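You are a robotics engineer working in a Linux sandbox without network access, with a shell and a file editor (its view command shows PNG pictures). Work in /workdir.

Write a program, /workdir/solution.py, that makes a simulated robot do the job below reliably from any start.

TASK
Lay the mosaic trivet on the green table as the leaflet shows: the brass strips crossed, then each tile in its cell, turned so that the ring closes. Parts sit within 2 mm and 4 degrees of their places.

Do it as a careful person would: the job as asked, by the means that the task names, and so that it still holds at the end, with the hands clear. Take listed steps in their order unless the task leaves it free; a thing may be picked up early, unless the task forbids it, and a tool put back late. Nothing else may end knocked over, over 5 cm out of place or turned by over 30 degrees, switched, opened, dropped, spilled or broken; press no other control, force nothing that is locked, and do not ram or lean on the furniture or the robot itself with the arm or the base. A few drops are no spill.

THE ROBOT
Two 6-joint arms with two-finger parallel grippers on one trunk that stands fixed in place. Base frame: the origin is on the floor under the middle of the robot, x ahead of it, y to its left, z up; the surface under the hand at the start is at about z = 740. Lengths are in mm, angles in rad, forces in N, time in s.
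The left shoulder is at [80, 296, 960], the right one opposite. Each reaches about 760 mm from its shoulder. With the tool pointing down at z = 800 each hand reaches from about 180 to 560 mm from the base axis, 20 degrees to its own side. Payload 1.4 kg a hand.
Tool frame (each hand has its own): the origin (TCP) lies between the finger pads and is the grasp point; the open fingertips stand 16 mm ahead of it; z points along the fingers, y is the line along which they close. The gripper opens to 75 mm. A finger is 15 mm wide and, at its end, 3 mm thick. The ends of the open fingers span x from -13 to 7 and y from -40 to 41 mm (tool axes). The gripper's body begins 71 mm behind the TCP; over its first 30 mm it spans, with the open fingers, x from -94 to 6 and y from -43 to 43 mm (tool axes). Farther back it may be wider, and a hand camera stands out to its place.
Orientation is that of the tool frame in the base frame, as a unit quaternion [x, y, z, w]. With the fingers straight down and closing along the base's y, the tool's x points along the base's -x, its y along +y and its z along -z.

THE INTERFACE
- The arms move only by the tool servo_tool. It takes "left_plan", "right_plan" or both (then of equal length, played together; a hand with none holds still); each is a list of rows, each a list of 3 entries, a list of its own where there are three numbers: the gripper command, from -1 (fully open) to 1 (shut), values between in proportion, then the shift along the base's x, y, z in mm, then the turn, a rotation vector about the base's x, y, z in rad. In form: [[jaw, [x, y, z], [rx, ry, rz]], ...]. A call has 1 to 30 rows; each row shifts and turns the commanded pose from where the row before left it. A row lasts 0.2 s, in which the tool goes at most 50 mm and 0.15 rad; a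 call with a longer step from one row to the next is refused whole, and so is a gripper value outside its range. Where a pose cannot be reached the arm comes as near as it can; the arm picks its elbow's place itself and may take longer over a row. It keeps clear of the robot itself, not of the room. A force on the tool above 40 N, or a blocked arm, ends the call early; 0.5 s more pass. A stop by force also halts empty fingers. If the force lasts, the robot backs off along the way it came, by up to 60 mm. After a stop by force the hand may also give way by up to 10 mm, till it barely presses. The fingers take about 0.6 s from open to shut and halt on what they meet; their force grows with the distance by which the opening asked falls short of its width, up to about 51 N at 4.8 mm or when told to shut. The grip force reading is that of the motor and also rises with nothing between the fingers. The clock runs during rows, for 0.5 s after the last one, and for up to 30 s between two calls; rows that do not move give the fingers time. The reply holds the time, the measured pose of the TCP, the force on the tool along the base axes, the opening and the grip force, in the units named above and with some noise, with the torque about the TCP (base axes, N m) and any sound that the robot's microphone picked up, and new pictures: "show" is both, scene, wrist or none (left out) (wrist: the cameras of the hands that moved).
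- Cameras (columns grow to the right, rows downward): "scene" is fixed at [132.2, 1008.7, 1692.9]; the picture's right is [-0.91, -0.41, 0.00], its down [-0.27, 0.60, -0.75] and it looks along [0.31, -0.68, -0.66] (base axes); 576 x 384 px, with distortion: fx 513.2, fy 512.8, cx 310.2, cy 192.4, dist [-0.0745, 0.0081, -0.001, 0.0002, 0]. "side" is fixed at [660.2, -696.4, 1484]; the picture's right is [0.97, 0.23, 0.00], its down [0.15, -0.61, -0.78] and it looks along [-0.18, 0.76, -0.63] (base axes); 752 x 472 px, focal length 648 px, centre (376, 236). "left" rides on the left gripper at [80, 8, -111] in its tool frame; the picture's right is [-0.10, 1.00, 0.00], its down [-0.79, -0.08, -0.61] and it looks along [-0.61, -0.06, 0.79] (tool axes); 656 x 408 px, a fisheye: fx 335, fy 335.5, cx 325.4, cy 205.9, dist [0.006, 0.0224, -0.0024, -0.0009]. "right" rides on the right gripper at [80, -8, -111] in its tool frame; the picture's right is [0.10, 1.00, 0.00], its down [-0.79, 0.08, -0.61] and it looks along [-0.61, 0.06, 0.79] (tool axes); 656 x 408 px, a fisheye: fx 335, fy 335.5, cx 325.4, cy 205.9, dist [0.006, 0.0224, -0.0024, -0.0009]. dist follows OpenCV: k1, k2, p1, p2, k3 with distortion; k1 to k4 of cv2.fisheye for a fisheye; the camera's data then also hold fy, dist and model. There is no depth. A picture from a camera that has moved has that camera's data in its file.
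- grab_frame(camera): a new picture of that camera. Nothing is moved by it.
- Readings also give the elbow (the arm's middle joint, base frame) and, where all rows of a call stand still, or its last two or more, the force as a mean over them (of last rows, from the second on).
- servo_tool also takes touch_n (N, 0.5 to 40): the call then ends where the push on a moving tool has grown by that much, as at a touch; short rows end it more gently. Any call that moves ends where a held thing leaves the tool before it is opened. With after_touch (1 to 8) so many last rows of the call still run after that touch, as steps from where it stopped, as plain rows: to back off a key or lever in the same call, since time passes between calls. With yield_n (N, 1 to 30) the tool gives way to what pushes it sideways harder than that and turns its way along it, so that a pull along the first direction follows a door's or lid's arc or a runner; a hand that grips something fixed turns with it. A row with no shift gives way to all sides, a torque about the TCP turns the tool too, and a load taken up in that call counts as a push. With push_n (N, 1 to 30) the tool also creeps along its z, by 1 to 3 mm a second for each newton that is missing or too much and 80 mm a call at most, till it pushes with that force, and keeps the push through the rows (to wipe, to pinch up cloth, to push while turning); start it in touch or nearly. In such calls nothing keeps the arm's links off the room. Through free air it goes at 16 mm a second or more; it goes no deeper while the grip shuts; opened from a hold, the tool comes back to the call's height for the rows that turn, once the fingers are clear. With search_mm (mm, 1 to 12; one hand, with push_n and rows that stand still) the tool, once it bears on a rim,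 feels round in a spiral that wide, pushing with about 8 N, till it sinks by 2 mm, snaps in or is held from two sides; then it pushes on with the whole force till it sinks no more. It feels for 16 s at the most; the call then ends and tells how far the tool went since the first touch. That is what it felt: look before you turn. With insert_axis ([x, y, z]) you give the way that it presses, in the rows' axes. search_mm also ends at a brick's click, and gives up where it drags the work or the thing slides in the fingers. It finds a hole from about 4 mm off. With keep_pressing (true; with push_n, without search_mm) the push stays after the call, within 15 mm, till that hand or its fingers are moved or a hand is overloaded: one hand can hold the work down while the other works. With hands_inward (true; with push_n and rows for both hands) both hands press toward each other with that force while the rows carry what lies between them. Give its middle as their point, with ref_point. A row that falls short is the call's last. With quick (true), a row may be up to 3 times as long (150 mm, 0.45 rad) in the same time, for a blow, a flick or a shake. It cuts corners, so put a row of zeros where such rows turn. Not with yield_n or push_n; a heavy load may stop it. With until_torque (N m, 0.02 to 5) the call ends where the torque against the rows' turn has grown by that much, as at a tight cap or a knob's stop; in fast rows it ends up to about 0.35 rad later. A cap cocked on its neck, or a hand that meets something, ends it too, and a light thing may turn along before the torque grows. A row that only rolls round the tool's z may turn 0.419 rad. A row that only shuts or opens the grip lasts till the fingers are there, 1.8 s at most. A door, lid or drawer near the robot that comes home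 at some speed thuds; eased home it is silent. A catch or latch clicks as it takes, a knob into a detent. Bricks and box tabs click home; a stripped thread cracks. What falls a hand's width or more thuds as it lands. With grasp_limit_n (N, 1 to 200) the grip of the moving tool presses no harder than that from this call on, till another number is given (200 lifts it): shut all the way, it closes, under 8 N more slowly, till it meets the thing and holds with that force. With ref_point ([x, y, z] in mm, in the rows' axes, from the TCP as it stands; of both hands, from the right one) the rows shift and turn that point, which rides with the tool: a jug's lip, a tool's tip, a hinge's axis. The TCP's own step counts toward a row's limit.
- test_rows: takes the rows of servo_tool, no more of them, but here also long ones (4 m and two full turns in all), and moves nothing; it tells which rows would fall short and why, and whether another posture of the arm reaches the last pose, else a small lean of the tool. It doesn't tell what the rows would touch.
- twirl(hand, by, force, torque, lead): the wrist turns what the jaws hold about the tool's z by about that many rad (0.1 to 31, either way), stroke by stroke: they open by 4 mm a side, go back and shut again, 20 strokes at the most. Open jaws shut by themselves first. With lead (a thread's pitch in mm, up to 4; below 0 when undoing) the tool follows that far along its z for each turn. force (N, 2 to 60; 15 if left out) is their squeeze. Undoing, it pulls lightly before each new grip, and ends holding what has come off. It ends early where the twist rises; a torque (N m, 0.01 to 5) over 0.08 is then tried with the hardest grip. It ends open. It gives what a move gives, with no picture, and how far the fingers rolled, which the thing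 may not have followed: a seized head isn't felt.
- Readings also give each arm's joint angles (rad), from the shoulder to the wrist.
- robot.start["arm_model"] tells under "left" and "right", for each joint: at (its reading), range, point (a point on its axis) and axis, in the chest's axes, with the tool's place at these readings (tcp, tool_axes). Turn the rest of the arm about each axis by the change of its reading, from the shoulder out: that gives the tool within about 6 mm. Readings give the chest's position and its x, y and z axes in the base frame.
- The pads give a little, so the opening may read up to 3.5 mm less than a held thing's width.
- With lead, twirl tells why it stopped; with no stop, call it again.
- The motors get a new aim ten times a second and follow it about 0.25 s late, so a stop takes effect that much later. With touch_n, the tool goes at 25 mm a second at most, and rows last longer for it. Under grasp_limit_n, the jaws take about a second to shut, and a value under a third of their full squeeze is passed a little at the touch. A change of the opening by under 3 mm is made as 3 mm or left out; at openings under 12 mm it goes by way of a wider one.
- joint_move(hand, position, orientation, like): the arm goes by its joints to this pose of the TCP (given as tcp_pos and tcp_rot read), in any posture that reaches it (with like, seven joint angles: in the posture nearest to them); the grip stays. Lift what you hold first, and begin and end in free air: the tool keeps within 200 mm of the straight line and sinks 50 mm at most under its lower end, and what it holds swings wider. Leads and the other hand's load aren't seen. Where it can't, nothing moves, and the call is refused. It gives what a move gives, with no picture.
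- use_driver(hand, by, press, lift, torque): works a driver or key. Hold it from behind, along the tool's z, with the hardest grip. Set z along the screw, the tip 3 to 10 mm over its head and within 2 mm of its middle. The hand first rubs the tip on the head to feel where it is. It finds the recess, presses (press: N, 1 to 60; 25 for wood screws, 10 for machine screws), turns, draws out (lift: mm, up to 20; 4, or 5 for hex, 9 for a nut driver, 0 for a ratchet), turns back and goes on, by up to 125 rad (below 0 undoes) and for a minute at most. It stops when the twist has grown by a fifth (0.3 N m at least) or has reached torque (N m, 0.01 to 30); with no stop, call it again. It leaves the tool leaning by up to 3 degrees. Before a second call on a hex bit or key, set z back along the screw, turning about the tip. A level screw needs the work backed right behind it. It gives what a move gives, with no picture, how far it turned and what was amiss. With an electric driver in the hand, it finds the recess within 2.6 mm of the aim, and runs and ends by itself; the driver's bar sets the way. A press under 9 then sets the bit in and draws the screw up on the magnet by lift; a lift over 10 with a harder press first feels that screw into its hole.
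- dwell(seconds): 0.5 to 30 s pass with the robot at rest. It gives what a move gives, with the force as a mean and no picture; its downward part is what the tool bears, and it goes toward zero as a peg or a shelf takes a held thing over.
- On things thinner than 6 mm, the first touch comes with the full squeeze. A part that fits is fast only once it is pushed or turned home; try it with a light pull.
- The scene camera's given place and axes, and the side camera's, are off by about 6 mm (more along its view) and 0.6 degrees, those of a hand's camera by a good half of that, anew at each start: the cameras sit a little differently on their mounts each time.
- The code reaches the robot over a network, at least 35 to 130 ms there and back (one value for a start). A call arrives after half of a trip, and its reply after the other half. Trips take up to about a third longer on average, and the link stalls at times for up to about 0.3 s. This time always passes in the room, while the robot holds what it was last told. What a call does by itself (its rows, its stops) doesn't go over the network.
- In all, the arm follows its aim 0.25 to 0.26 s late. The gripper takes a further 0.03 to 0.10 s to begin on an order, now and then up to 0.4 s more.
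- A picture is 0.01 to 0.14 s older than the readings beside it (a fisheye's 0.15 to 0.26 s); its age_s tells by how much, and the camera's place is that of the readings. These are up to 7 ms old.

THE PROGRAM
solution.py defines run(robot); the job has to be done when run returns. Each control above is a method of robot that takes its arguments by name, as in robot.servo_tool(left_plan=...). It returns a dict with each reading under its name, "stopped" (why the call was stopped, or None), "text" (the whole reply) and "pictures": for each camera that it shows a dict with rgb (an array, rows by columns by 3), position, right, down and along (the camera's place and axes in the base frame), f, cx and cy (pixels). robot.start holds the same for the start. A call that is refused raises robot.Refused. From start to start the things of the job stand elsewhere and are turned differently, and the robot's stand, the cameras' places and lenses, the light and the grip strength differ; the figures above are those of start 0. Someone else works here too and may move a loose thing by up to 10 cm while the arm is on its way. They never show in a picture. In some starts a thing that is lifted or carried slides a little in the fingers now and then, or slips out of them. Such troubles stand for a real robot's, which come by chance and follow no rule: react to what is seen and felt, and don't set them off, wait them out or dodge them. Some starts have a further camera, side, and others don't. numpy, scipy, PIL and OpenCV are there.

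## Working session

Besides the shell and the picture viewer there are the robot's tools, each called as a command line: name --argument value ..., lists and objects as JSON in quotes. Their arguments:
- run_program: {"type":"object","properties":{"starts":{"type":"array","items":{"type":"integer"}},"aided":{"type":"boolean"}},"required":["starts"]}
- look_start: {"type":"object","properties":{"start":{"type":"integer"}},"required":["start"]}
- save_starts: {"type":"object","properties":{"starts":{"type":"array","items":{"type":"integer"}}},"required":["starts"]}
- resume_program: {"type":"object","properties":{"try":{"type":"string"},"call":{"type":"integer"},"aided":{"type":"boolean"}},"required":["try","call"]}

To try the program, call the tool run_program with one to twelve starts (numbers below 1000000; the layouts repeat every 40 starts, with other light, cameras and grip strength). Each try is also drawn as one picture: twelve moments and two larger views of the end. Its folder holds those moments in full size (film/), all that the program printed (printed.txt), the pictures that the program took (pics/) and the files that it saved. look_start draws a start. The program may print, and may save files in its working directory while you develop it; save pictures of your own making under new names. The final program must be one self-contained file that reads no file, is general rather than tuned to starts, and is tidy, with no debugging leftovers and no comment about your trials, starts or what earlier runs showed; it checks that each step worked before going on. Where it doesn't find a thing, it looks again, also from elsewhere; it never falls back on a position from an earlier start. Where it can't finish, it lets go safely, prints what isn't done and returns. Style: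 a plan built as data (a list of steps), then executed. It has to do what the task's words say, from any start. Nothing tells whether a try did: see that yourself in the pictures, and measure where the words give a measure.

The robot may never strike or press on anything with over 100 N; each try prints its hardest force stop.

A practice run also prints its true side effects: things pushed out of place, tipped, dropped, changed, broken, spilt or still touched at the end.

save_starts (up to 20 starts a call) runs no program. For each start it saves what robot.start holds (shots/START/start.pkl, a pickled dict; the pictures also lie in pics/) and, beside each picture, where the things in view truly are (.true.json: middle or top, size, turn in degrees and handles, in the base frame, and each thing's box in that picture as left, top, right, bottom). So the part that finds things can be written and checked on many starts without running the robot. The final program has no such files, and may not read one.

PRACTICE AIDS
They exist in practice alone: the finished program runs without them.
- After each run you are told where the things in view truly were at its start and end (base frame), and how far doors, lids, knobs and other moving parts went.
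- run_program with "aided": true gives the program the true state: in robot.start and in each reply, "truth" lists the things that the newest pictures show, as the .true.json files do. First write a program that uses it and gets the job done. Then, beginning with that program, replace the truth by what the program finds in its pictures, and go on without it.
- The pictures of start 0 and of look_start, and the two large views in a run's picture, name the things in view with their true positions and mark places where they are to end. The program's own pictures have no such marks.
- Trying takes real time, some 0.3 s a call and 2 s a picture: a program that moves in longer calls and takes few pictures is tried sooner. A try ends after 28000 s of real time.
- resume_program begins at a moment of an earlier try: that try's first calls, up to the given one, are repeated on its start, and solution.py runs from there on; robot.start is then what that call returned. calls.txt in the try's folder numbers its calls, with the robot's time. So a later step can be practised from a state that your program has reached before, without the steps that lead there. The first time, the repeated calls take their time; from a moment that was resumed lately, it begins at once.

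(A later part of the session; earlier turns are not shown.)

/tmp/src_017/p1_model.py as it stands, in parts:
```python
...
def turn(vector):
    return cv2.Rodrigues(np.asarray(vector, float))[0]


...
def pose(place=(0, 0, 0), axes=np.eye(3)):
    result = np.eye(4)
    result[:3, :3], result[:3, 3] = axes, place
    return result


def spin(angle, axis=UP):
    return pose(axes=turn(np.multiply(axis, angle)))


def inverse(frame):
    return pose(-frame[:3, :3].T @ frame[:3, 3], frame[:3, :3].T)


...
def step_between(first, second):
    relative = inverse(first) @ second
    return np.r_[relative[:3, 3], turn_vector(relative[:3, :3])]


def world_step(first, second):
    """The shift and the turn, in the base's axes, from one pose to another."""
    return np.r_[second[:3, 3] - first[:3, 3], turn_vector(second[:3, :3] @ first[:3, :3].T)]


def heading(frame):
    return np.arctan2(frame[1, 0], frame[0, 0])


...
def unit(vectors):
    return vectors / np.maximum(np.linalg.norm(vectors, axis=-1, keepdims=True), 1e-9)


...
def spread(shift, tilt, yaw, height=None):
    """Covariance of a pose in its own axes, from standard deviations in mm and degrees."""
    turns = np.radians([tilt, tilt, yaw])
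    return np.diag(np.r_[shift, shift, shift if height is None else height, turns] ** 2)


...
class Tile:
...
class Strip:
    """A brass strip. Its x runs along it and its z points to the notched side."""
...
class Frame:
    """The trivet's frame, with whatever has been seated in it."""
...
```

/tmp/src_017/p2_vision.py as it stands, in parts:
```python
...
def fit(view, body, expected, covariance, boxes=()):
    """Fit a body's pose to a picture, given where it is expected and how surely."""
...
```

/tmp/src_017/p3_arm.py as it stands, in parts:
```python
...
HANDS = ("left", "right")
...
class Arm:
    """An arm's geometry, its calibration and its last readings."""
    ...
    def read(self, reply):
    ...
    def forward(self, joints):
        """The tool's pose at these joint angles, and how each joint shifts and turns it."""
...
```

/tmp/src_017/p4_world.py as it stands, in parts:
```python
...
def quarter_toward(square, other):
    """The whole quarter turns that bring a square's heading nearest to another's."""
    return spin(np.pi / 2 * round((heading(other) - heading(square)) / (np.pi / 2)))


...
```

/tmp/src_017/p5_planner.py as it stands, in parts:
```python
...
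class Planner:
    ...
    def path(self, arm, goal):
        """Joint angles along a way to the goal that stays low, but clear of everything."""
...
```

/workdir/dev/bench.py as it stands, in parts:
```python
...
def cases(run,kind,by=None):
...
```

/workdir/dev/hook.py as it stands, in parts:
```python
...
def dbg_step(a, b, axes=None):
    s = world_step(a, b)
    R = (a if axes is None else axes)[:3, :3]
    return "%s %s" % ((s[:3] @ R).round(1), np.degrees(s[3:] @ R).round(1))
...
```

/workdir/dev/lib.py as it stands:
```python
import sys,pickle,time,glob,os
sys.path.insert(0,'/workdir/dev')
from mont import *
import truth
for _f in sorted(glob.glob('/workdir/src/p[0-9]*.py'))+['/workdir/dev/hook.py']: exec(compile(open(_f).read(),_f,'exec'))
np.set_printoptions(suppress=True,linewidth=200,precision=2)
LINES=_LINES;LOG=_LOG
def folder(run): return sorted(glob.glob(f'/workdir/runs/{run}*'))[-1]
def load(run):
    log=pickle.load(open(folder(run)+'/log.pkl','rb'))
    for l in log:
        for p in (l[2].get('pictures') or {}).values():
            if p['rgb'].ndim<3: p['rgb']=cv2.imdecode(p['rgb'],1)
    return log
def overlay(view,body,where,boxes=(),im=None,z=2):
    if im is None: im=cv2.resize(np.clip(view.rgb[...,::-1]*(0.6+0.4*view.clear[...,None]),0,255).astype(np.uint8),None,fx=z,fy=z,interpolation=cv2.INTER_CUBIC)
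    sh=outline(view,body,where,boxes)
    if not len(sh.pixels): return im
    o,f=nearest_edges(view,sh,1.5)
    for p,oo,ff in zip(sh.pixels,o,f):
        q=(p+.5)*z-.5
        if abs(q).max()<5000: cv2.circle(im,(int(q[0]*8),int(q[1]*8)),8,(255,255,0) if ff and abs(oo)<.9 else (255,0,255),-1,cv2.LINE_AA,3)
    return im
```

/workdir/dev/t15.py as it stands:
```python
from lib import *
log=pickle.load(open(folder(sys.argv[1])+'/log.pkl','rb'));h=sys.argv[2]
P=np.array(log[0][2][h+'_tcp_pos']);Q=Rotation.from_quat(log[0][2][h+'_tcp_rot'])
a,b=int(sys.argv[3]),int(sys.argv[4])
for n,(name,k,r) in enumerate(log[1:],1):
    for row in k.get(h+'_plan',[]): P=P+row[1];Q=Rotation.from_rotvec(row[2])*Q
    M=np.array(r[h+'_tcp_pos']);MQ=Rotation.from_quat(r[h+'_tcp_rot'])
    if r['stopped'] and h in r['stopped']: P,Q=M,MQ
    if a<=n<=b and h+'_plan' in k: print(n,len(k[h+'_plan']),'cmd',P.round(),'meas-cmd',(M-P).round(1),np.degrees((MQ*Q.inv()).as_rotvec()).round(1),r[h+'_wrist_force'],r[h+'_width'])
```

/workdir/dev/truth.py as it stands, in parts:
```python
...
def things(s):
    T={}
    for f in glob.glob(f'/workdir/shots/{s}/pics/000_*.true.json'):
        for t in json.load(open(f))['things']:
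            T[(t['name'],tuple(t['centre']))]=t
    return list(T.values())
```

View /workdir/view/a.png

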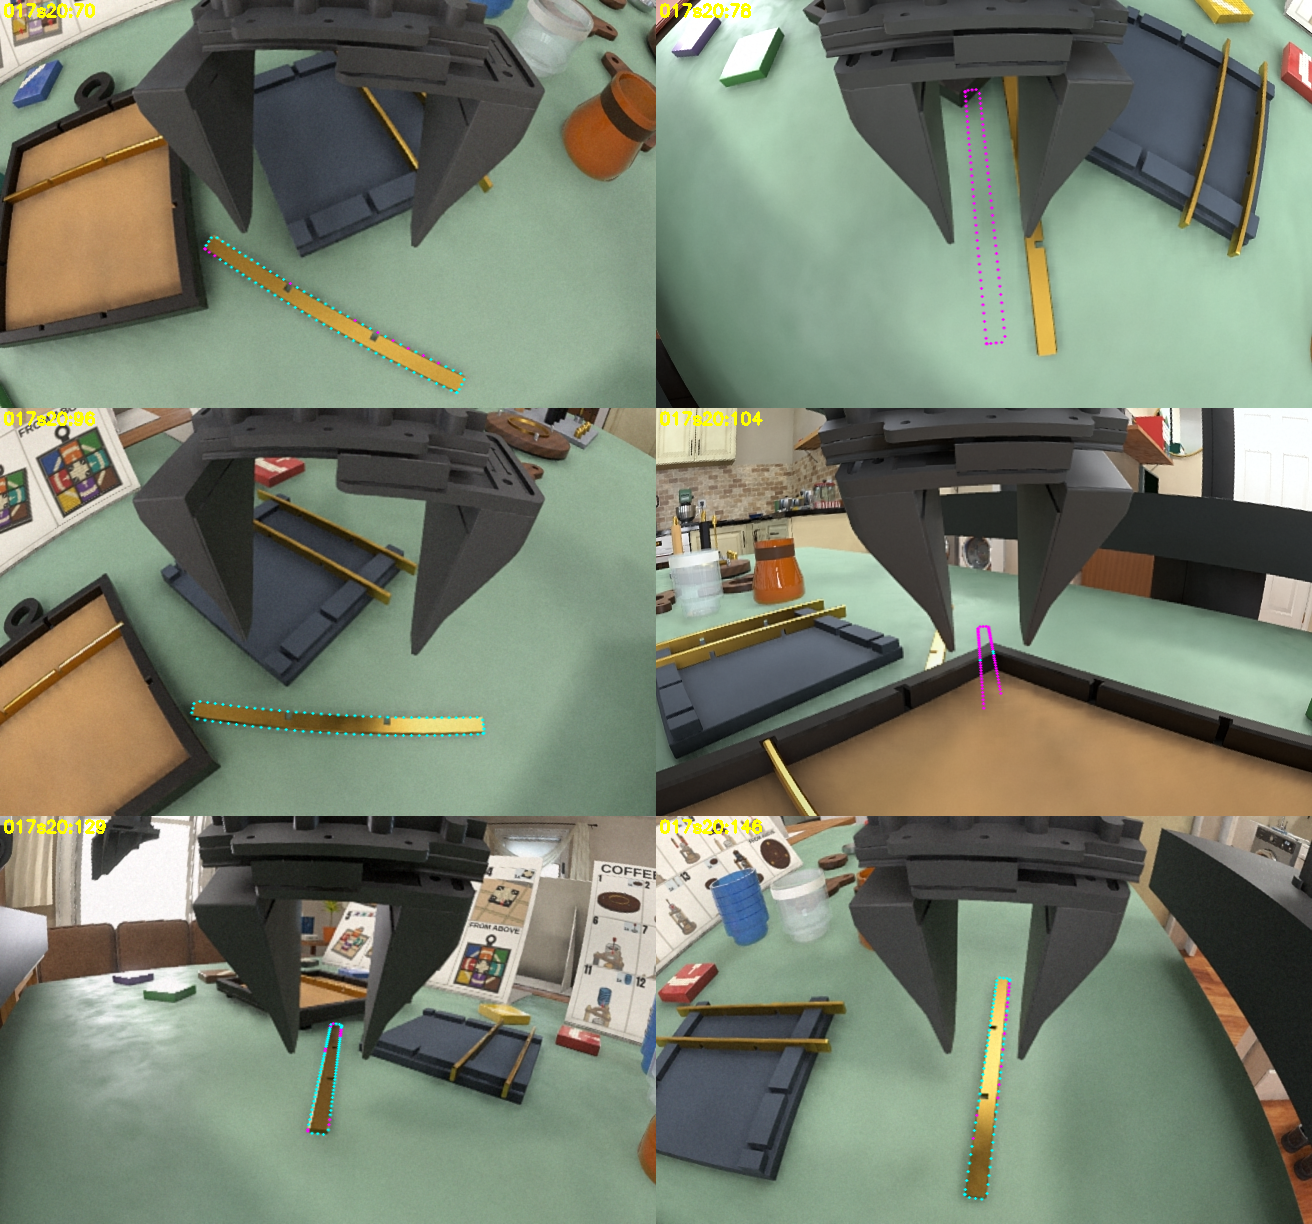

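```bash
cd /workdir; cat dev/truth.py | head -40; cat dev/bench.py; ls runs/017_start20 runs/017_start20/film | head -40; ls dev
```

```text
import json,glob,os
def things(s):
    T={}
    for f in glob.glob(f'/workdir/shots/{s}/pics/000_*.true.json'):
        for t in json.load(open(f))['things']:
            T[(t['name'],tuple(t['centre']))]=t
    return list(T.values())
from lib import *
def cases(run,kind,by=None):
    log=load(run)
    for a in pickle.load(open(folder(run)+'/fitargs.pkl','rb')):
        if a['kind'][0]!=kind or (by and not any(b in a['by'] for b in by)): continue
        n,h,m,w=a['origin']
        if n is None: continue
        v=View(log[n][2]['pictures'][h],a['eye']);v.mask_hand(m,w)
        if kind=='strip': body=Strip(a['expected'])
        elif kind=='tile': body=Tile(a['kind'][1])
        else:
            body=Frame()
            for c,s in a['kind'][1]:
                p=Tile(c) if c else Strip(s);p.seat=s;body.parts.append(p)
        yield n,v,body,a
runs/017_start20:
calls.txt
film
film.png
fitargs.pkl
fits.pkl
log.pkl
pics
printed.txt
solution.py
trace.txt

runs/017_start20/film:
00_0s.png
01_56s.png
02_95s.png
03_123s.png
04_203s.png
05_254s.png
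06_401s.png
07_500s.png
08_688s.png
09_854s.png
10_1119s.png
11_1233s.png
base.py
bench.py
cal.pkl
cal2.pkl
cam.py
ex1.py
ex2.py
ex3.py
ex4.py
ex5.py
ex6.py
ex7.py
ex8.py
ex9.py
fing.pkl
fing.py
fing2.py
fit0.py
fit1.pkl
fit1.py
forces.py
gaps.py
hook.py
lagdata.py
lay.py
lib.py
mont.py
pics.py
pics2.py
poses005.pkl
relief.py
replay.py
sv.py
t.py
t10.py
t11.py
t12.py
t13.py
t14.py
t15.py
t16.py
t17.py
t18.py
t2.py
t3.py
t4.py
t5.py
t6.py
t7.py
t8.py
t9.py
truth.py
v1.py
v2.py
```

```bash
cd /workdir; cat > dev/t20.py <<'E'
from lib import *
from scipy.optimize import least_squares
data={}
for f in sorted(glob.glob('/workdir/runs/01[67]_start*')):
    run=os.path.basename(f); s=int(run.split('start')[1])
    log=pickle.load(open(f+'/log.pkl','rb')); T=truth.things(s)
    tiles={t['name'].split()[0]:t for t in T if 'tile' in t['name']}
    st=dict(log[0][2]); st['pictures']={c:{**p} for c,p in st['pictures'].items()}
    arms={h:Arm(st,h) for h in HANDS}; obs={h:[] for h in HANDS}; seenkeys=set()
    for a in pickle.load(open(f+'/fitargs.pkl','rb')):
        n,h,m,w=a['origin']; P,info,sup,vis=a['best']
        if n is None or sup<0.78 or vis<0.35: continue
        k=a['kind']
        if k[0]=='tile':
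            if 'sight_held' in a['by'] or 'shows_seated' in a['by'] or k[1] not in tiles: continue
            t=tiles[k[1]]
            if np.linalg.norm(P[:2,3]-t['centre'][:2])>22 or vis<0.6: continue
            W=pose((*t['centre'][:2],746.5))@spin(np.radians(t['yaw']+90)); W=W@quarter_toward(W,P)
            if abs(step_between(W,P)[5])>0.1: continue
        elif k[0]=='frame':
            if 'frame_fits' in a['by']: continue
            c=np.array([480.5 if P[0,3]<505 else 530.5, round((P[1,3]-10)/50)*50+10]); W=pose((*c,752)); W=W@quarter_toward(W,P)
        else: continue
        key=(n,h,k[0],k[1] if k[0]=='tile' else '')
        if key in seenkeys: continue
        seenkeys.add(key)
        arms[h].read(log[n][2])
        obs[h].append(dict(n=n,kind=k[0],j=arms[h].joints.copy(),local=m@inverse(a['eye'])@P,W=W,by=a['by'][0],P=P))
    data[run]=(arms,obs)
    print(run,{h:(sum(o['kind']=='frame' for o in obs[h]),sum(o['kind']=='tile' for o in obs[h])) for h in HANDS}, np.mean([o['P'][:3,3]-o['W'][:3,3] for h in HANDS for o in obs[h] if o['kind']=='frame'],0))
pickle.dump({r:({h:a.__dict__ for h,a in A.items()},o) for r,(A,o) in data.items()},open('/tmp/cal3.pkl','wb'))
E
cd dev; python t20.py
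```

```text
016_start0 {'left': (48, 68), 'right': (30, 44)} [-0.78 -0.38 -0.74]
016_start1 {'left': (36, 38), 'right': (36, 32)} [-0.78 -0.71 -0.04]
016_start2 {'left': (23, 24), 'right': (30, 22)} [ 0.01 -3.28 -0.04]
016_start3 {'left': (40, 31), 'right': (13, 17)} [-1.81 -3.23 -0.  ]
017_start17 {'left': (38, 44), 'right': (33, 43)} [-0.31  0.01 -0.01]
017_start19 {'left': (13, 31), 'right': (43, 37)} [-0.88 -1.76 -0.5 ]
017_start20 {'left': (32, 67), 'right': (34, 48)} [ 0.74 -1.43  0.37]
017_start7 {'left': (42, 59), 'right': (76, 104)} [ 0.14  0.02 -0.44]
```

```bash
cd /workdir; cat > dev/t21.py <<'E'
from lib import *
from scipy.optimize import least_squares
D=pickle.load(open('/tmp/cal3.pkl','rb'))
def mk(d):
    a=Arm.__new__(Arm); a.__dict__.update(d); return a
def tool(a,j,p,model):
    T,J=a.forward(j+p[:6]); q=list(p[6:])
    take=lambda n:[q.pop(0) for _ in range(n)]
    if 'g' in model:
        T,J=a.forward(j+p[:6]+np.r_[0,np.array(take(3))*J[2,1:4]/300/1000,0,0])
    if 'b' in model: T=pose(take(3))@T
    if 't' in model: T=T@pose(take(3))
    if 'r' in model: T=pose(turn(a.axes[0]*(j[0]-a.rest[0]))@take(3))@T
    if 'o' in model: T=T@pose(axes=turn(np.array(take(3))/300))
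    return T
def res(a,obs,p,model):
    F=pose((p[-3],p[-2],0)); out=[]
    for o in obs:
        P=tool(a,o['j'],p[:-3],model)@o['local']; W=o['W']
        if o['kind']=='frame': W=F@W@spin(p[-1]/100)
        out.append(world_step(W,P))
    return np.array(out)
def solve(a,obs,model):
    n=6+3*len(model)+3
    wt=np.array([[1,1,.7,100,100,100] if o['kind']=='frame' else [.7,.7,.4,10,10,50] for o in obs])
    pr=np.r_[[1/.15]*6,[1/30]*(n-9),1,1,1]
    r=least_squares(lambda p:np.r_[(res(a,obs,p,model)*wt).ravel(),p*pr],np.zeros(n),loss='soft_l1',x_scale=1/pr,max_nfev=12)
    return r.x,r.cost
if __name__=='__main__':
  for run,(A,O) in D.items():
    for h in HANDS:
        a=mk(A[h]);obs=O[h][::2]
        print(run,h,len(obs))
        for model in ['','b','t','r','bt']:
            p,c=solve(a,obs,model); R=res(a,obs,p,model); ti=np.array([o['kind']=='tile' for o in obs])
            print('   %3s cost %5.0f tile rms %.1f max %.0f'%(model,c,np.sqrt((R[ti,:3]**2).sum(1).mean()),np.linalg.norm(R[ti,:3],axis=1).max()),(p[:6]*1000).round().astype(int),p[6:-3].round().astype(int))
E
cd dev; time python t21.py
```

```text
016_start0 left 58
       cost   104 tile rms 4.3 max 8 [ -5   9 -19  24  -3  -3] []
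     b cost    94 tile rms 4.0 max 7 [-3  7 -5 16 -4 -2] [3 0 3]
     t cost    76 tile rms 3.3 max 5 [ -4  16 -10  12  -4  -3] [-1  1 -6]
     r cost    93 tile rms 3.9 max 7 [  0  33 -38  17  -3   0] [-5  3  6]
    bt cost    60 tile rms 2.7 max 5 [-2 -3 -1 20 -4 -1] [ 4  0 -8 -1  0 -8]
016_start0 right 37
       cost    79 tile rms 3.4 max 6 [  1  23 -43  43  20  14] []
     b cost    77 tile rms 3.3 max 6 [  3  19 -37  42  19  16] [ 2 -1  0]
     t cost    73 tile rms 3.1 max 5 [  0  20 -17  19  20  12] [-1  0 -5]
     r cost    77 tile rms 3.4 max 6 [  0  28 -48  40  21  14] [-1  2  1]
    bt cost    68 tile rms 2.7 max 6 [ 3 11 -6 17 19 15] [ 5  0 -1  1  0 -6]
016_start1 left 37
       cost    90 tile rms 4.3 max 9 [  3  36 -58  67  31  18] []
     b cost    50 tile rms 3.1 max 7 [  6  24 -20  51  31  22] [ 8 -1  4]
     t cost    75 tile rms 3.8 max 7 [  2  39 -47  57  31  13] [-3 -1 -4]
     r cost    85 tile rms 4.3 max 10 [ -3  38 -49  59  31  12] [ 1 -4  4]
    bt cost    40 tile rms 2.4 max 6 [  4  19 -15  50  32  21] [ 9 -2 -1 -1  0 -5]
016_start1 right 34
       cost    76 tile rms 4.3 max 8 [ -1  -8  11 -16 -13  -7] []
     b cost    65 tile rms 3.8 max 8 [ -2  12   2 -27 -14  -9] [-4 -1  7]
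     t cost    57 tile rms 3.6 max 7 [ -1   3  12 -25 -12  -6] [ 0  0 -6]
     r cost    49 tile rms 3.3 max 7 [ -2  34 -32 -22 -11  -8] [-10   6   8]
    bt cost    50 tile rms 3.2 max 7 [ -1   5   7 -25 -13  -9] [-3 -2 -1 -1  1 -6]
016_start2 left 24
       cost   100 tile rms 6.1 max 10 [ -1  28 -38  63  -4 -65] []
     b cost    53 tile rms 3.8 max 6 [ -7  27  -5  51  -1 -60] [11 -5  9]
     t cost    85 tile rms 6.0 max 10 [-10  40 -44  64  -2 -72] [-4 -3 -4]
     r cost    94 tile rms 6.3 max 11 [-16  24 -14  53  -4 -73] [8 0 5]
    bt cost    47 tile rms 3.3 max 6 [ -6  25  -6  53   0 -61] [12 -5  5  0  0 -3]
016_start2 right 26
       cost    71 tile rms 4.8 max 8 [ -5 -19  32 -21  -2  74] []
     b cost    58 tile rms 4.2 max 7 [ -5   0  12 -24  -4  71] [-5 -2  3]
     t cost    56 tile rms 4.4 max 7 [ -4  -4  22 -24  -1  74] [ 0  0 -5]
     r cost    44 tile rms 3.5 max 6 [ -5  27 -24 -22   0  73] [-12  -6   6]
    bt cost    41 tile rms 3.4 max 6 [ -3  -3   3 -14  -4  71] [-5 -3 -7 -2  1 -7]
016_start3 left 36
       cost    66 tile rms 4.0 max 7 [ -6   0   2   2 -16 -56] []
     b cost    58 tile rms 3.2 max 5 [ -8  11   7  -9 -16 -56] [ 1 -1  7]
     t cost    50 tile rms 3.0 max 5 [ -8  11   1  -6 -17 -55] [-1 -1 -5]
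     r cost    52 tile rms 3.2 max 4 [-13  24  -9 -10 -14 -60] [-4 -3  8]
    bt cost    46 tile rms 2.6 max 5 [ -9   9   8  -7 -16 -54] [ 2 -1  1  0  0 -5]
016_start3 right 15
       cost    83 tile rms 7.4 max 9 [   1  -67  111 -106  -27   38] []
     b cost    41 tile rms 4.3 max 7 [-12   9   2 -82 -31  16] [-19   1   7]
     t cost    68 tile rms 5.2 max 7 [ 10 -35  73 -97 -18  39] [ 3 -4 -9]
     r cost    45 tile rms 4.7 max 7 [-11  34 -34 -77 -22   9] [-19  17  10]
    bt cost    20 tile rms 3.2 max 5 [-14   9  -2 -81 -25  12] [-19   1  -1   0   2  -8]
017_start17 left 41
       cost    79 tile rms 4.0 max 6 [ -4  11 -21  26   1 -17] []
     b cost    67 tile rms 3.6 max 6 [ -3   8   0  14   1 -17] [ 4 -1  4]
     t cost    67 tile rms 3.4 max 6 [ -5  16  -8  11   2 -20] [-1  0 -5]
     r cost    74 tile rms 3.8 max 6 [ -3  29 -30  17   2 -19] [-3  2  5]
    bt cost    48 tile rms 2.8 max 7 [ -3   3   9  10   2 -18] [ 5 -1 -3 -1  0 -7]
017_start17 right 38
       cost   215 tile rms 8.2 max 16 [  1  55 -84  94  36 -84] []
     b cost    87 tile rms 4.3 max 7 [  4  -4  20  62  33 -81] [19  5  1]
     t cost   172 tile rms 6.7 max 12 [ -1  44 -51  80  34 -88] [-7  2 -2]
     r cost   198 tile rms 7.9 max 17 [  6  27 -29  73  34 -78] [ 6 -7  2]
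    bt cost    64 tile rms 3.4 max 7 [  4 -13   9  81  32 -84] [ 20   5 -14  -2   0  -9]
017_start19 left 22
       cost    55 tile rms 4.3 max 11 [-19   4 -12  16 -39 -63] []
     b cost    51 tile rms 3.9 max 9 [-15  19   7 -12 -39 -63] [ 1  2 12]
     t cost    43 tile rms 3.1 max 6 [-17   6  19 -17 -39 -65] [-3  1 -9]
     r cost    41 tile rms 3.3 max 7 [-16  41 -30  -9 -35 -62] [-8  4 12]
    bt cost    40 tile rms 3.0 max 6 [-13   6  39 -33 -39 -63] [ 4  1  5 -2  1 -9]
017_start19 right 40
       cost    72 tile rms 4.0 max 9 [  5  18 -30  34  14 -43] []
     b cost    56 tile rms 3.3 max 6 [  3   7  -5  25  14 -44] [5 3 2]
     t cost    60 tile rms 3.5 max 8 [  5  24 -22  23  15 -43] [-2  0 -5]
     r cost    67 tile rms 4.0 max 8 [  0  24 -27  27  15 -47] [2 3 3]
    bt cost    38 tile rms 2.3 max 5 [  3   1  -2  28  13 -45] [ 6  2 -7 -1  0 -7]
017_start20 left 50
       cost   406 tile rms 10.6 max 17 [  -4   87 -119  147   36  -35] []
     b cost   120 tile rms 4.3 max 7 [  1  15 -15 138  30 -20] [27 -4 -4]
     t cost   322 tile rms 9.0 max 16 [ -4  75 -85 141  33 -32] [-13  -1  -2]
     r cost   390 tile rms 11.0 max 18 [-15  45 -64 146  31 -36] [ 12 -10  -4]
    bt cost    86 tile rms 3.3 max 7 [  1   8 -11 139  31 -21] [ 29  -4 -13  -1  -1  -8]
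017_start20 right 41
       cost    69 tile rms 3.8 max 6 [  5 -10  14  -9  12  -8] []
     b cost    66 tile rms 3.6 max 7 [  3   1  16 -19  12  -9] [-1  1  5]
     t cost    55 tile rms 3.1 max 5 [  5  -1  12 -14  14 -10] [ 0  0 -4]
     r cost    54 tile rms 3.2 max 7 [  6  30 -29  -9  15  -9] [-7  5  7]
    bt cost    54 tile rms 3.1 max 5 [  3  -3  12 -12  14 -11] [ 0  1 -2  0  0 -5]
017_start7 left 51
       cost    71 tile rms 2.7 max 4 [ -5  19 -40  42   8  15] []
     b cost    68 tile rms 2.5 max 4 [ -1  15 -40  47   8  15] [ 2  2 -2]
     t cost    57 tile rms 2.3 max 4 [-4 17 -9 12  9 14] [-1  1 -7]
     r cost    65 tile rms 2.7 max 5 [ -4  32 -51  36   9  16] [-3  4  2]
    bt cost    55 tile rms 2.1 max 4 [ 0 15 -6 12  9 16] [ 2  2  0  0  0 -6]
017_start7 right 90
       cost   172 tile rms 3.6 max 8 [ -9  13 -18  26 -28 -58] []
     b cost   138 tile rms 3.3 max 7 [ -5   0  12  15 -28 -55] [ 6 -1  2]
     t cost   146 tile rms 3.3 max 8 [ -9  21 -16  20 -27 -59] [-1  1 -4]
     r cost   169 tile rms 3.7 max 8 [-10  18 -14  19 -27 -59] [0 1 4]
    bt cost    94 tile rms 2.5 max 5 [ -3  -4   5  26 -27 -55] [ 8 -2 -7  0  1 -6]
real	3m5.018s
user	3m4.757s
sys	0m0.083s
```

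```bash
cd /workdir; cat > dev/t22.py <<'E'
from t21 import *
run='017_start20';A,O=D[run];a=mk(A['left']);obs=O['left']
log=load(run)
p,c=solve(a,obs[::2],'b');print(p)
R=res(a,obs,p,'b')
for o,r in zip(obs,R):
    if o['kind']=='frame' or o['by']=='sight_part': print(o['n'],o['kind'],o['j'].round(2),r[:3].round(1),np.degrees(r[3:]).round(1))
for x in pickle.load(open(folder(run)+'/fitargs.pkl','rb')):
    n,h,m,w=x['origin']
    if n in (70,78,96,104):
        a.read(log[n][2]);print(n,h,a.joints.round(2),x['eye'][:3,3],(tool(a,a.joints,p[:-3],'b')@m)[:3,3],x['expected'][:3,3],np.degrees(heading(x['expected'])),np.degrees(heading(x['best'][0])))
E
cd dev; python t22.py | cut -c1-150 | awk 'NR<16 || /left/'
```

```text
[ 0.    0.01 -0.01  0.14  0.03 -0.02 27.46 -4.06 -3.86 -0.22 -0.66  0.09]
8 frame [0.41 0.86 0.9  0.99 1.59 0.06] [ 3.3 -1.5  1.8] [-0.6  0.6 -0.1]
10 frame [0.53 0.8  0.99 1.32 1.59 0.36] [-1.7 -0.6  1.6] [-0.3  1.  -0.1]
6 frame [-0.01  0.78  1.04  0.97  1.52 -0.17] [0.2 1.8 1.3] [-0.3  0.6 -0.1]
4 frame [-0.12  0.61  1.25  1.27  1.58 -0.12] [-3.2  3.2 -0.8] [-0.5  1.2  0.1]
2 frame [-0.12  0.27  1.84  1.32  1.6  -0.12] [-3.9  0.1 -3.4] [-0.3  1.4  0.1]
63 frame [0.53 0.71 1.16 0.81 1.73 0.55] [ 0.7 -0.7  1.3] [-0.4  0.5  0.1]
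65 frame [0.62 0.63 1.28 1.09 1.56 0.85] [-1.8 -1.8  1.8] [-0.5  0.7 -0. ]
59 frame [-0.11  0.37  1.61  1.03  1.52  0.29] [-1.9  1.  -0.8] [-0.3  0.7  0. ]
57 frame [-0.19  0.06  2.11  1.13  1.47  0.21] [-5.1 -0.5 -0.2] [-0.8  1.4 -0. ]
89 frame [ 0.32  0.72  1.13  0.81  1.38 -0.37] [ 0.6 -1.1  1.1] [-0.5  0.6 -0.1]
91 frame [ 0.49  0.64  1.25  1.11  1.52 -0.04] [-0.8 -0.2  1. ] [-0.4  0.7 -0.1]
85 frame [-0.19  0.56  1.32  1.14  1.54 -0.56] [-2.   2.7 -1.5] [-0.4  1.  -0.1]
115 frame [0.42 0.71 1.15 0.76 1.56 0.09] [ 0.9 -1.3  1.4] [-0.5  0.5 -0. ]
117 frame [0.55 0.68 1.2  1.12 1.55 0.4 ] [-1.1 -1.5  2. ] [-0.5  0.7 -0.1]
78 left [0.85 1.18 0.75 1.08 1.21 1.63] [ 320.21 -180.88  930.69] [ 322.29 -178.02  931.39] [ 371.71 -139.94  742.73] 43.4492876459984 43.449287645998
104 left [ 0.69  1.15  0.75  1.17  0.91 -1.66] [528.73   6.97 845.96] [528.67  10.28 844.36] [ 370.47 -141.43  742.83] 44.8136479394014 43.44780937632
```

```bash
cd /workdir; cat > dev/t23.py <<'E'
from t21 import *
for run,h in [('017_start20','left'),('017_start17','right'),('016_start3','right'),('016_start2','left'),('016_start1','left')]:
    A,O=D[run];a=mk(A[h]);obs=O[h][::2]
    print(run,h,len(obs),'J6 range',np.percentile([o['j'][5] for o in obs],[0,10,90,100]))
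    for model in ['bt','bto','gbt']:
        p,c=solve(a,obs,model); R=res(a,obs,p,model); ti=np.array([o['kind']=='tile' for o in obs])
        print('   %3s cost %5.0f tile rms %.1f max %.0f'%(model,c,np.sqrt((R[ti,:3]**2).sum(1).mean()),np.linalg.norm(R[ti,:3],axis=1).max()),(p[:6]*1000).round().astype(int),p[6:-3].round().astype(int))
E
cd dev; python t23.py; cd ..; python dev/t15.py 017_start20 left 75 78;python dev/t15.py 017_start20 left 101 104; python - <<'E'
import pickle
L=pickle.load(open('/workdir/runs/017_start20/log.pkl','rb'))
for n in (77,78,103,104):
    r=L[n][2];print(n,r['left_joint angles'],r['left_tcp_pos'],r['left_elbow'])
print(L[77][2]['text'][:900])
E
```

```text
017_start20 left 50 J6 range [-1.34 -0.39  0.7   0.85]
    bt cost    86 tile rms 3.3 max 7 [  1   8 -11 139  31 -21] [ 29  -4 -13  -1  -1  -8]
   bto cost    72 tile rms 3.4 max 6 [ -2  15 -16 147  27 -16] [ 29  -5 -10   0  -1  -6  -1  -5   2]
   gbt cost    70 tile rms 3.5 max 8 [  2 -38   3 140  33 -19] [-20   1  -6  30  -5 -13  -1  -1  -4]
017_start17 right 38 J6 range [-0.78 -0.51  0.9   1.  ]
    bt cost    64 tile rms 3.4 max 7 [  4 -13   9  81  32 -84] [ 20   5 -14  -2   0  -9]
   bto cost    54 tile rms 3.1 max 6 [  4  -5   3  87  32 -60] [ 20   5 -11  -1  -1  -8   0  -4  -7]
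   gbt cost    53 tile rms 3.2 max 5 [  7 -54  31  79  35 -82] [-20  10 -15  21   6 -12  -2   0  -5]
016_start3 right 15 J6 range [-0.81 -0.79  0.5   1.26]
    bt cost    20 tile rms 3.2 max 5 [-14   9  -2 -81 -25  12] [-19   1  -1   0   2  -8]
   bto cost    18 tile rms 3.0 max 5 [-16  12  -9 -72 -30   7] [-19   2  -1   0   2  -8   2  -3   1]
   gbt cost    17 tile rms 2.9 max 4 [-15 -46  27 -73 -23  12] [-20  18  -7 -18   3 -10  -2   2  -9]
016_start2 left 24 J6 range [-0.82 -0.16  0.86  1.54]
    bt cost    47 tile rms 3.3 max 6 [ -6  25  -6  53   0 -61] [12 -5  5  0  0 -3]
   bto cost    36 tile rms 3.0 max 6 [ -5  25 -10  63   5 -42] [12 -6  4  1  1 -3  1 -4  5]
   gbt cost    37 tile rms 3.2 max 7 [ -4 -36  21  59   3 -59] [-24  16 -14  13  -5  -2   0   0  -3]
016_start1 left 37 J6 range [-1.03 -0.6   0.57  1.45]
    bt cost    40 tile rms 2.4 max 6 [  4  19 -15  50  32  21] [ 9 -2 -1 -1  0 -5]
   bto cost    32 tile rms 2.2 max 6 [  3  19 -20  60  29  14] [10 -2 -2  0 -1 -5 -1 -3 -2]
   gbt cost    27 tile rms 2.1 max 6 [  6 -31   1  51  34  23] [-18  -2   4  10  -2  -6  -1   0  -4]
75 1 cmd [272. 390. 940.] meas-cmd [-1.1 -2.  -0.9] [-0.3  0.1 -0.3] [0.2, -0.2, 0.0] 30.4
77 17 cmd [ 344. -174.  810.] meas-cmd [ 0.7 -2.8  7. ] [-1.  -1.2 -0. ] [-2.1, 2.4, -0.4] 30.4
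78 1 cmd [ 344. -174.  810.] meas-cmd [-0.9 -0.1  6.1] [-0.3 -0.6  0. ] [-2.4, 2.2, -0.1] 30.4
101 1 cmd [272. 391. 940.] meas-cmd [-4.5 -1.1 -4.3] [-0.5  0.6  0. ] [0.1, -0.1, -0.6] 29.6
103 26 cmd [426. -94. 811.] meas-cmd [ 3.7 -1.9  9.6] [-0.7 -1.8  0.5] [-3.9, 2.0, -0.2] 29.6
104 1 cmd [426. -94. 811.] meas-cmd [-0.8  1.5  3.9] [ 0.4 -0.8  0.5] [-3.3, 2.9, -0.9] 29.6
77 [0.85, 1.183, 0.0, 0.752, 1.07, 1.204, 1.632] [344.9, -176.8, 817.0] [234.9, 101.0, 1060.0]
78 [0.85, 1.185, 0.0, 0.752, 1.084, 1.204, 1.632] [343.3, -174.1, 816.1] [235.0, 100.9, 1059.0]
103 [0.693, 1.14, 0.0, 0.747, 1.159, 0.908, -1.656] [429.9, -95.4, 820.7] [260.0, 134.1, 1070.1]
104 [0.693, 1.148, 0.0, 0.75, 1.175, 0.908, -1.656] [425.4, -92.0, 815.0] [260.9, 133.0, 1068.0]
time: 228.2
left_tcp_pos: [344.9, -176.8, 817.0]
left_tcp_rot: [-0.362, 0.912, -0.122, -0.15]
left_wrist_force: [-2.1, 2.4, -0.4]
left_torque: [-0.06, 0.02, 0.01]
left_width: 30.4
left_gripper_force: 0.1
left_joint angles: [0.85, 1.183, 0.0, 0.752, 1.07, 1.204, 1.632]
left_elbow: [234.9, 101.0, 1060.0]
right_tcp_pos: [274.9, -376.8, 935.5]
right_tcp_rot: [0.096, 0.995, 0.006, 0.001]
right_wrist_force: [2.0, 0.5, -0.2]
right_torque: [-0.02, 0.01, 0.02]
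right_width: 74.9
right_gripper_force: 0.2
right_joint angles: [-0.326, 0.017, 0.0, 1.984, 1.141, 1.559, -0.134]
right_elbow: [83.1, -307.9, 1224.1]
left joints allow a turn about the tool's z of: [0.349, -0.349]
chest position: [0.1, 0.1, 960.1]
chest axes: [[1.0, 0.0, 0.0], [0.0, 1.0, 0.0], [0.0, 0.0, 1.0]]
stops so far: 1, the hardest at 40 N
```

```bash
cd /workdir; cat > dev/t24.py <<'E'
from bench import *
run='017_start20'
ims=[]
for n,v,body,a in cases(run,'strip','sight_part'.split()):
    if n in (78,104):
        F=Frame();W=pose((480.5,9.5,752))
        if n==104:
            s=fit(v,F,W,spread(15,4,4,8));print(n,s.support,s.visible,dbg_step(W,s.pose,np.eye(4)));ims.append(overlay(v,F,s.pose,z=1));ims.append(overlay(v,F,W,z=1))
        else:
            t=Tile('green');W=pose((335,123,746.5))@spin(np.radians(128));ims.append(overlay(v,t,W,z=1))
            ims[-1]=overlay(v,Strip(0),pose((488,-209,753))@spin(np.radians(8)),im=ims[-1],z=1)
            ims[-1]=overlay(v,Strip(0),pose((493,-245,753))@spin(np.radians(8)),im=ims[-1],z=1)
            ims[-1]=overlay(v,Tile('red'),pose((621,-282,746.5))@spin(np.radians(3)),im=ims[-1],z=1)
cv2.imwrite('/workdir/view/a.png',np.vstack([np.hstack(ims[:2]),np.hstack([ims[2],ims[2]*0])]))
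E
cd dev; python t24.py
```

```text
104 0.975277195085406 0.46688741721854304 [ 14.2 -21.5  18. ] [-2.7 -3.1 -0.1]
```

View /workdir/view/a.png

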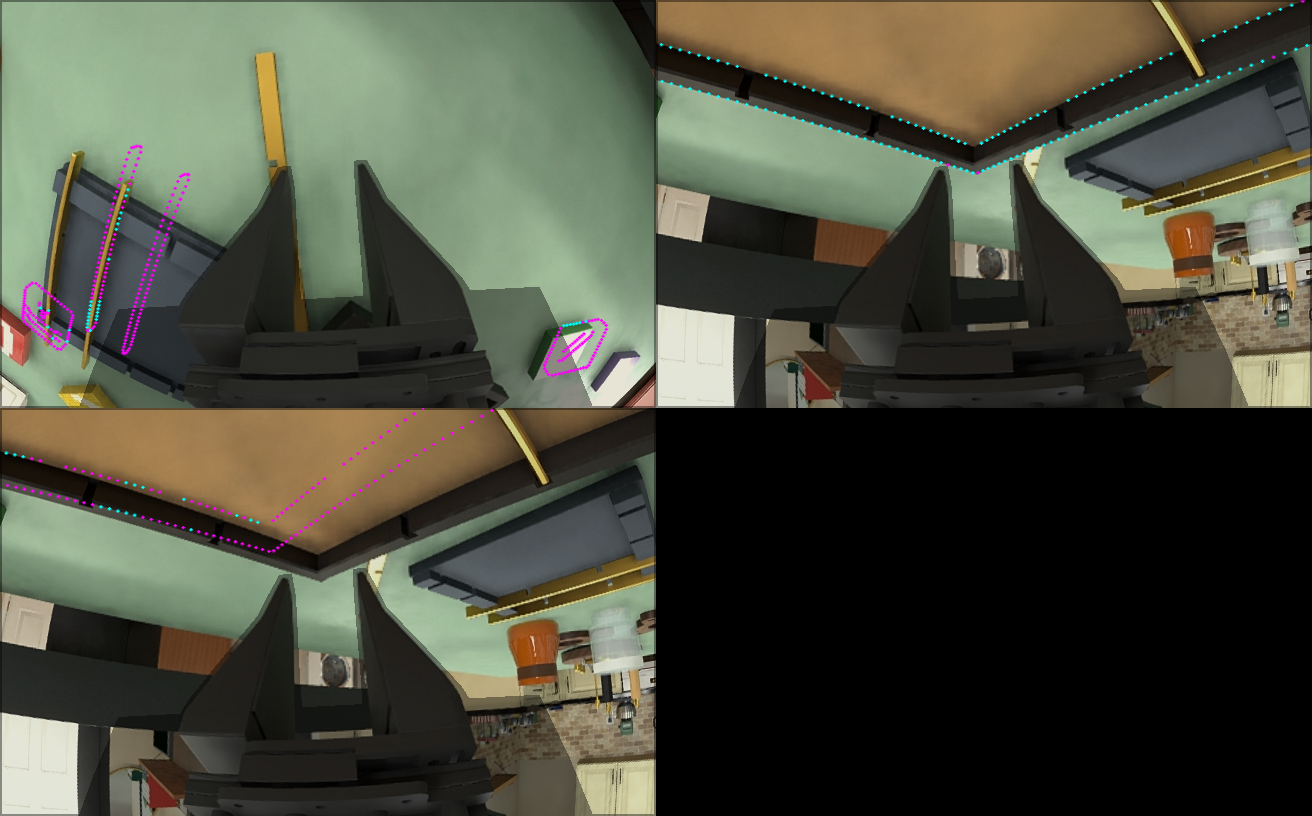

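```bash
cd /workdir; cat > dev/t25.py <<'E'
from t21 import *
rows=[]
P={}
for run,(A,O) in D.items():
    for h in HANDS:
        a=mk(A[h]);obs=O[h]
        p,c=solve(a,[o for o in obs if o['j'][2]>1.0][::2],'bt');P[run,h]=p
        R=res(a,obs,p,'bt')
        for o,r in zip(obs,R):
            T,J=a.forward(o['j']);rad=unit((T[:3,3]-a.pivots[0])*(1,1,0))
            rows.append((o['j'][2],o['j'][1],o['j'][4],o['j'][5],r[:3]@rad,r[2],np.degrees(r[3:]@J[3:,2]),o['kind']=='frame',o['n'],run,h))
pickle.dump((rows,P),open('/tmp/rows.pkl','wb'))
for r in sorted(rows)[:60]: print(np.round(r[:7],2),r[7:])
print(D['017_start20'][0]['left']['limits'])
E
cd dev; python t25.py
```

```text
[ 0.48  1.37  2.07  0.51 -4.78 -0.25 -0.37] (False, 394, '016_start0', 'right')
[ 0.55  1.32  2.05  0.54 -1.04 -0.89  0.15] (False, 280, '016_start3', 'left')
[  0.6    1.33   1.92   0.28 -10.37 -16.77   3.25] (False, 257, '016_start3', 'right')
[ 0.64  1.02  1.78  0.5  -0.64  4.87  0.72] (True, 270, '016_start3', 'right')
[ 0.64  1.02  1.78  0.5  -0.15  2.21  1.92] (False, 270, '016_start3', 'right')
[0.64 1.02 1.78 0.5  0.93 1.47 0.84] (False, 270, '016_start3', 'right')
[ 0.68  1.22  0.99 -0.8   1.12  1.9   0.52] (True, 213, '016_start3', 'right')
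[0.7  1.16 1.85 0.69 3.01 2.37 0.05] (True, 226, '016_start2', 'left')
[ 0.71  1.23  1.02 -0.81  1.12  1.98  0.48] (True, 204, '016_start3', 'right')
[ 0.72  1.26  0.92 -0.76  1.44  1.22  0.59] (True, 197, '016_start3', 'right')
[0.72 1.16 1.96 0.67 2.93 2.34 0.02] (True, 218, '016_start2', 'left')
[ 0.73  1.16  1.18 -1.01  0.68  1.61 -0.56] (True, 394, '017_start7', 'right')
[0.74 1.13 1.73 0.53 1.14 2.05 0.  ] (True, 260, '016_start1', 'left')
[ 0.75  1.25  0.91 -0.76  0.84  1.16  0.57] (True, 206, '016_start3', 'right')
[ 0.75  1.21  2.18  0.68 -5.38 -1.62  0.11] (False, 318, '016_start0', 'right')
[ 0.75  1.21  0.93 -0.77  1.38  1.38  0.63] (True, 195, '016_start3', 'right')
[ 0.75  0.95  1.34 -0.61 -0.85 -1.42  0.78] (False, 89, '017_start20', 'right')
[ 0.75  0.95  1.34 -0.61  0.16 -2.59  0.53] (False, 89, '017_start20', 'right')
[0.76 1.19 1.95 0.67 2.3  1.96 0.02] (True, 213, '016_start2', 'left')
[0.76 1.17 1.95 0.68 1.86 1.42 0.13] (True, 220, '016_start2', 'left')
[ 0.77  1.15  1.88  0.67  1.26 -1.55  0.15] (False, 328, '017_start17', 'left')
[ 0.77  1.13  2.07  1.55  1.35 -1.03  0.41] (False, 139, '016_start2', 'left')
[ 0.78  1.13  1.16 -1.01  0.89  2.46 -0.63] (True, 392, '017_start7', 'right')
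[ 0.78  0.93  1.37 -0.61 -0.35 -0.28  1.22] (False, 273, '016_start1', 'right')
[ 0.79  0.92  1.4  -0.54  0.23  1.02  0.6 ] (True, 278, '017_start19', 'left')
[ 0.79  0.92  1.4  -0.54  2.44  3.74  0.41] (False, 278, '017_start19', 'left')
[ 0.79  0.92  1.4  -0.54  2.95 -1.4   0.87] (False, 278, '017_start19', 'left')
[ 0.8   1.15  2.08  0.61 -0.42  1.76  0.14] (True, 401, '016_start1', 'right')
[ 0.8   1.1   1.27 -1.    0.84  2.57 -0.48] (True, 401, '017_start7', 'right')
[ 0.8   1.27  2.17  0.68 -6.5  -0.33 -0.03] (False, 321, '016_start0', 'right')
[ 0.81  1.06  1.36 -0.95  0.2   0.91  0.08] (True, 131, '016_start1', 'right')
[ 0.81  1.14  1.17 -1.01  0.66  1.85 -0.61] (True, 387, '017_start7', 'right')
[0.82 1.1  1.58 0.48 2.27 2.13 0.13] (True, 233, '017_start7', 'right')
[0.82 1.07 1.68 0.56 1.47 0.89 0.21] (True, 36, '016_start1', 'left')
[ 0.83  0.9   1.34 -0.63 -1.24 -1.39  0.18] (False, 85, '017_start7', 'left')
[ 0.83  0.9   1.34 -0.63 -0.91  0.62  0.29] (True, 85, '017_start7', 'left')
[ 0.83  0.9   1.34 -0.64 -1.98 -0.23  0.24] (True, 151, '016_start0', 'right')
[ 0.84  0.9   1.35 -0.63 -1.28 -2.17  0.17] (False, 350, '017_start7', 'left')
[ 0.84  0.9   1.35 -0.63 -0.66  0.75  0.26] (True, 350, '017_start7', 'left')
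[ 0.84  0.91  1.38 -0.61 -0.99  0.63 -0.05] (True, 562, '016_start0', 'left')
[ 0.84  0.89  1.77  0.45 -0.31 -1.88  0.23] (False, 300, '016_start2', 'right')
[0.84 0.89 1.77 0.45 0.43 1.22 0.61] (False, 300, '016_start2', 'right')
[ 0.84  0.9   1.34 -0.63 -1.77 -2.39  0.1 ] (False, 275, '017_start7', 'left')
[ 0.84  0.9   1.34 -0.63 -1.59  0.11  0.3 ] (True, 275, '017_start7', 'left')
[ 0.84  0.9   1.43 -0.38 -0.44  1.52  0.15] (True, 271, '016_start1', 'right')
[ 0.84  0.9   1.43 -0.38  2.18 -3.59 -0.36] (False, 271, '016_start1', 'right')
[ 0.84  1.13  2.11  0.81 -0.76 -1.73  0.95] (False, 404, '017_start20', 'right')
[ 0.85  0.89  1.38 -0.61 -0.71 -0.25  0.07] (True, 149, '016_start0', 'left')
[ 0.85  0.89  1.38 -0.61  0.36 -0.73  0.32] (False, 149, '016_start0', 'left')
[ 0.85  0.89  1.38 -0.61  0.67 -1.26  0.49] (False, 149, '016_start0', 'left')
[ 0.85  0.9   1.4  -0.38  0.13 -2.49  0.14] (False, 87, '017_start20', 'right')
[ 0.85  0.9   1.4  -0.38  0.64  0.29  0.53] (True, 87, '017_start20', 'right')
[ 0.85  0.9   1.4  -0.38  0.64 -0.89  1.37] (False, 87, '017_start20', 'right')
[0.85 1.18 2.04 1.54 1.23 0.1  0.46] (False, 142, '016_start2', 'left')
[0.85 1.12 1.83 0.53 0.25 1.18 0.16] (True, 253, '016_start1', 'left')
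[ 0.85  1.16  1.67  0.19  3.55 -0.81  0.03] (False, 119, '016_start2', 'left')
[ 0.85  0.89  1.36 -0.6  -0.56 -2.43  0.21] (False, 173, '017_start17', 'left')
[ 0.85  0.89  1.36 -0.6   0.75 -2.33  0.68] (False, 173, '017_start17', 'left')
[ 0.85  0.89  1.36 -0.6   1.06 -2.24  0.86] (False, 173, '017_start17', 'left')
[ 0.86  1.06  1.69  0.76  0.16  2.5  -0.01] (True, 394, '017_start17', 'left')
[[-2.58 -1.54  0.4  -1.54  0.03 -2.06]
 [ 3.02  2.06  3.05  1.54  3.11  2.06]]
```

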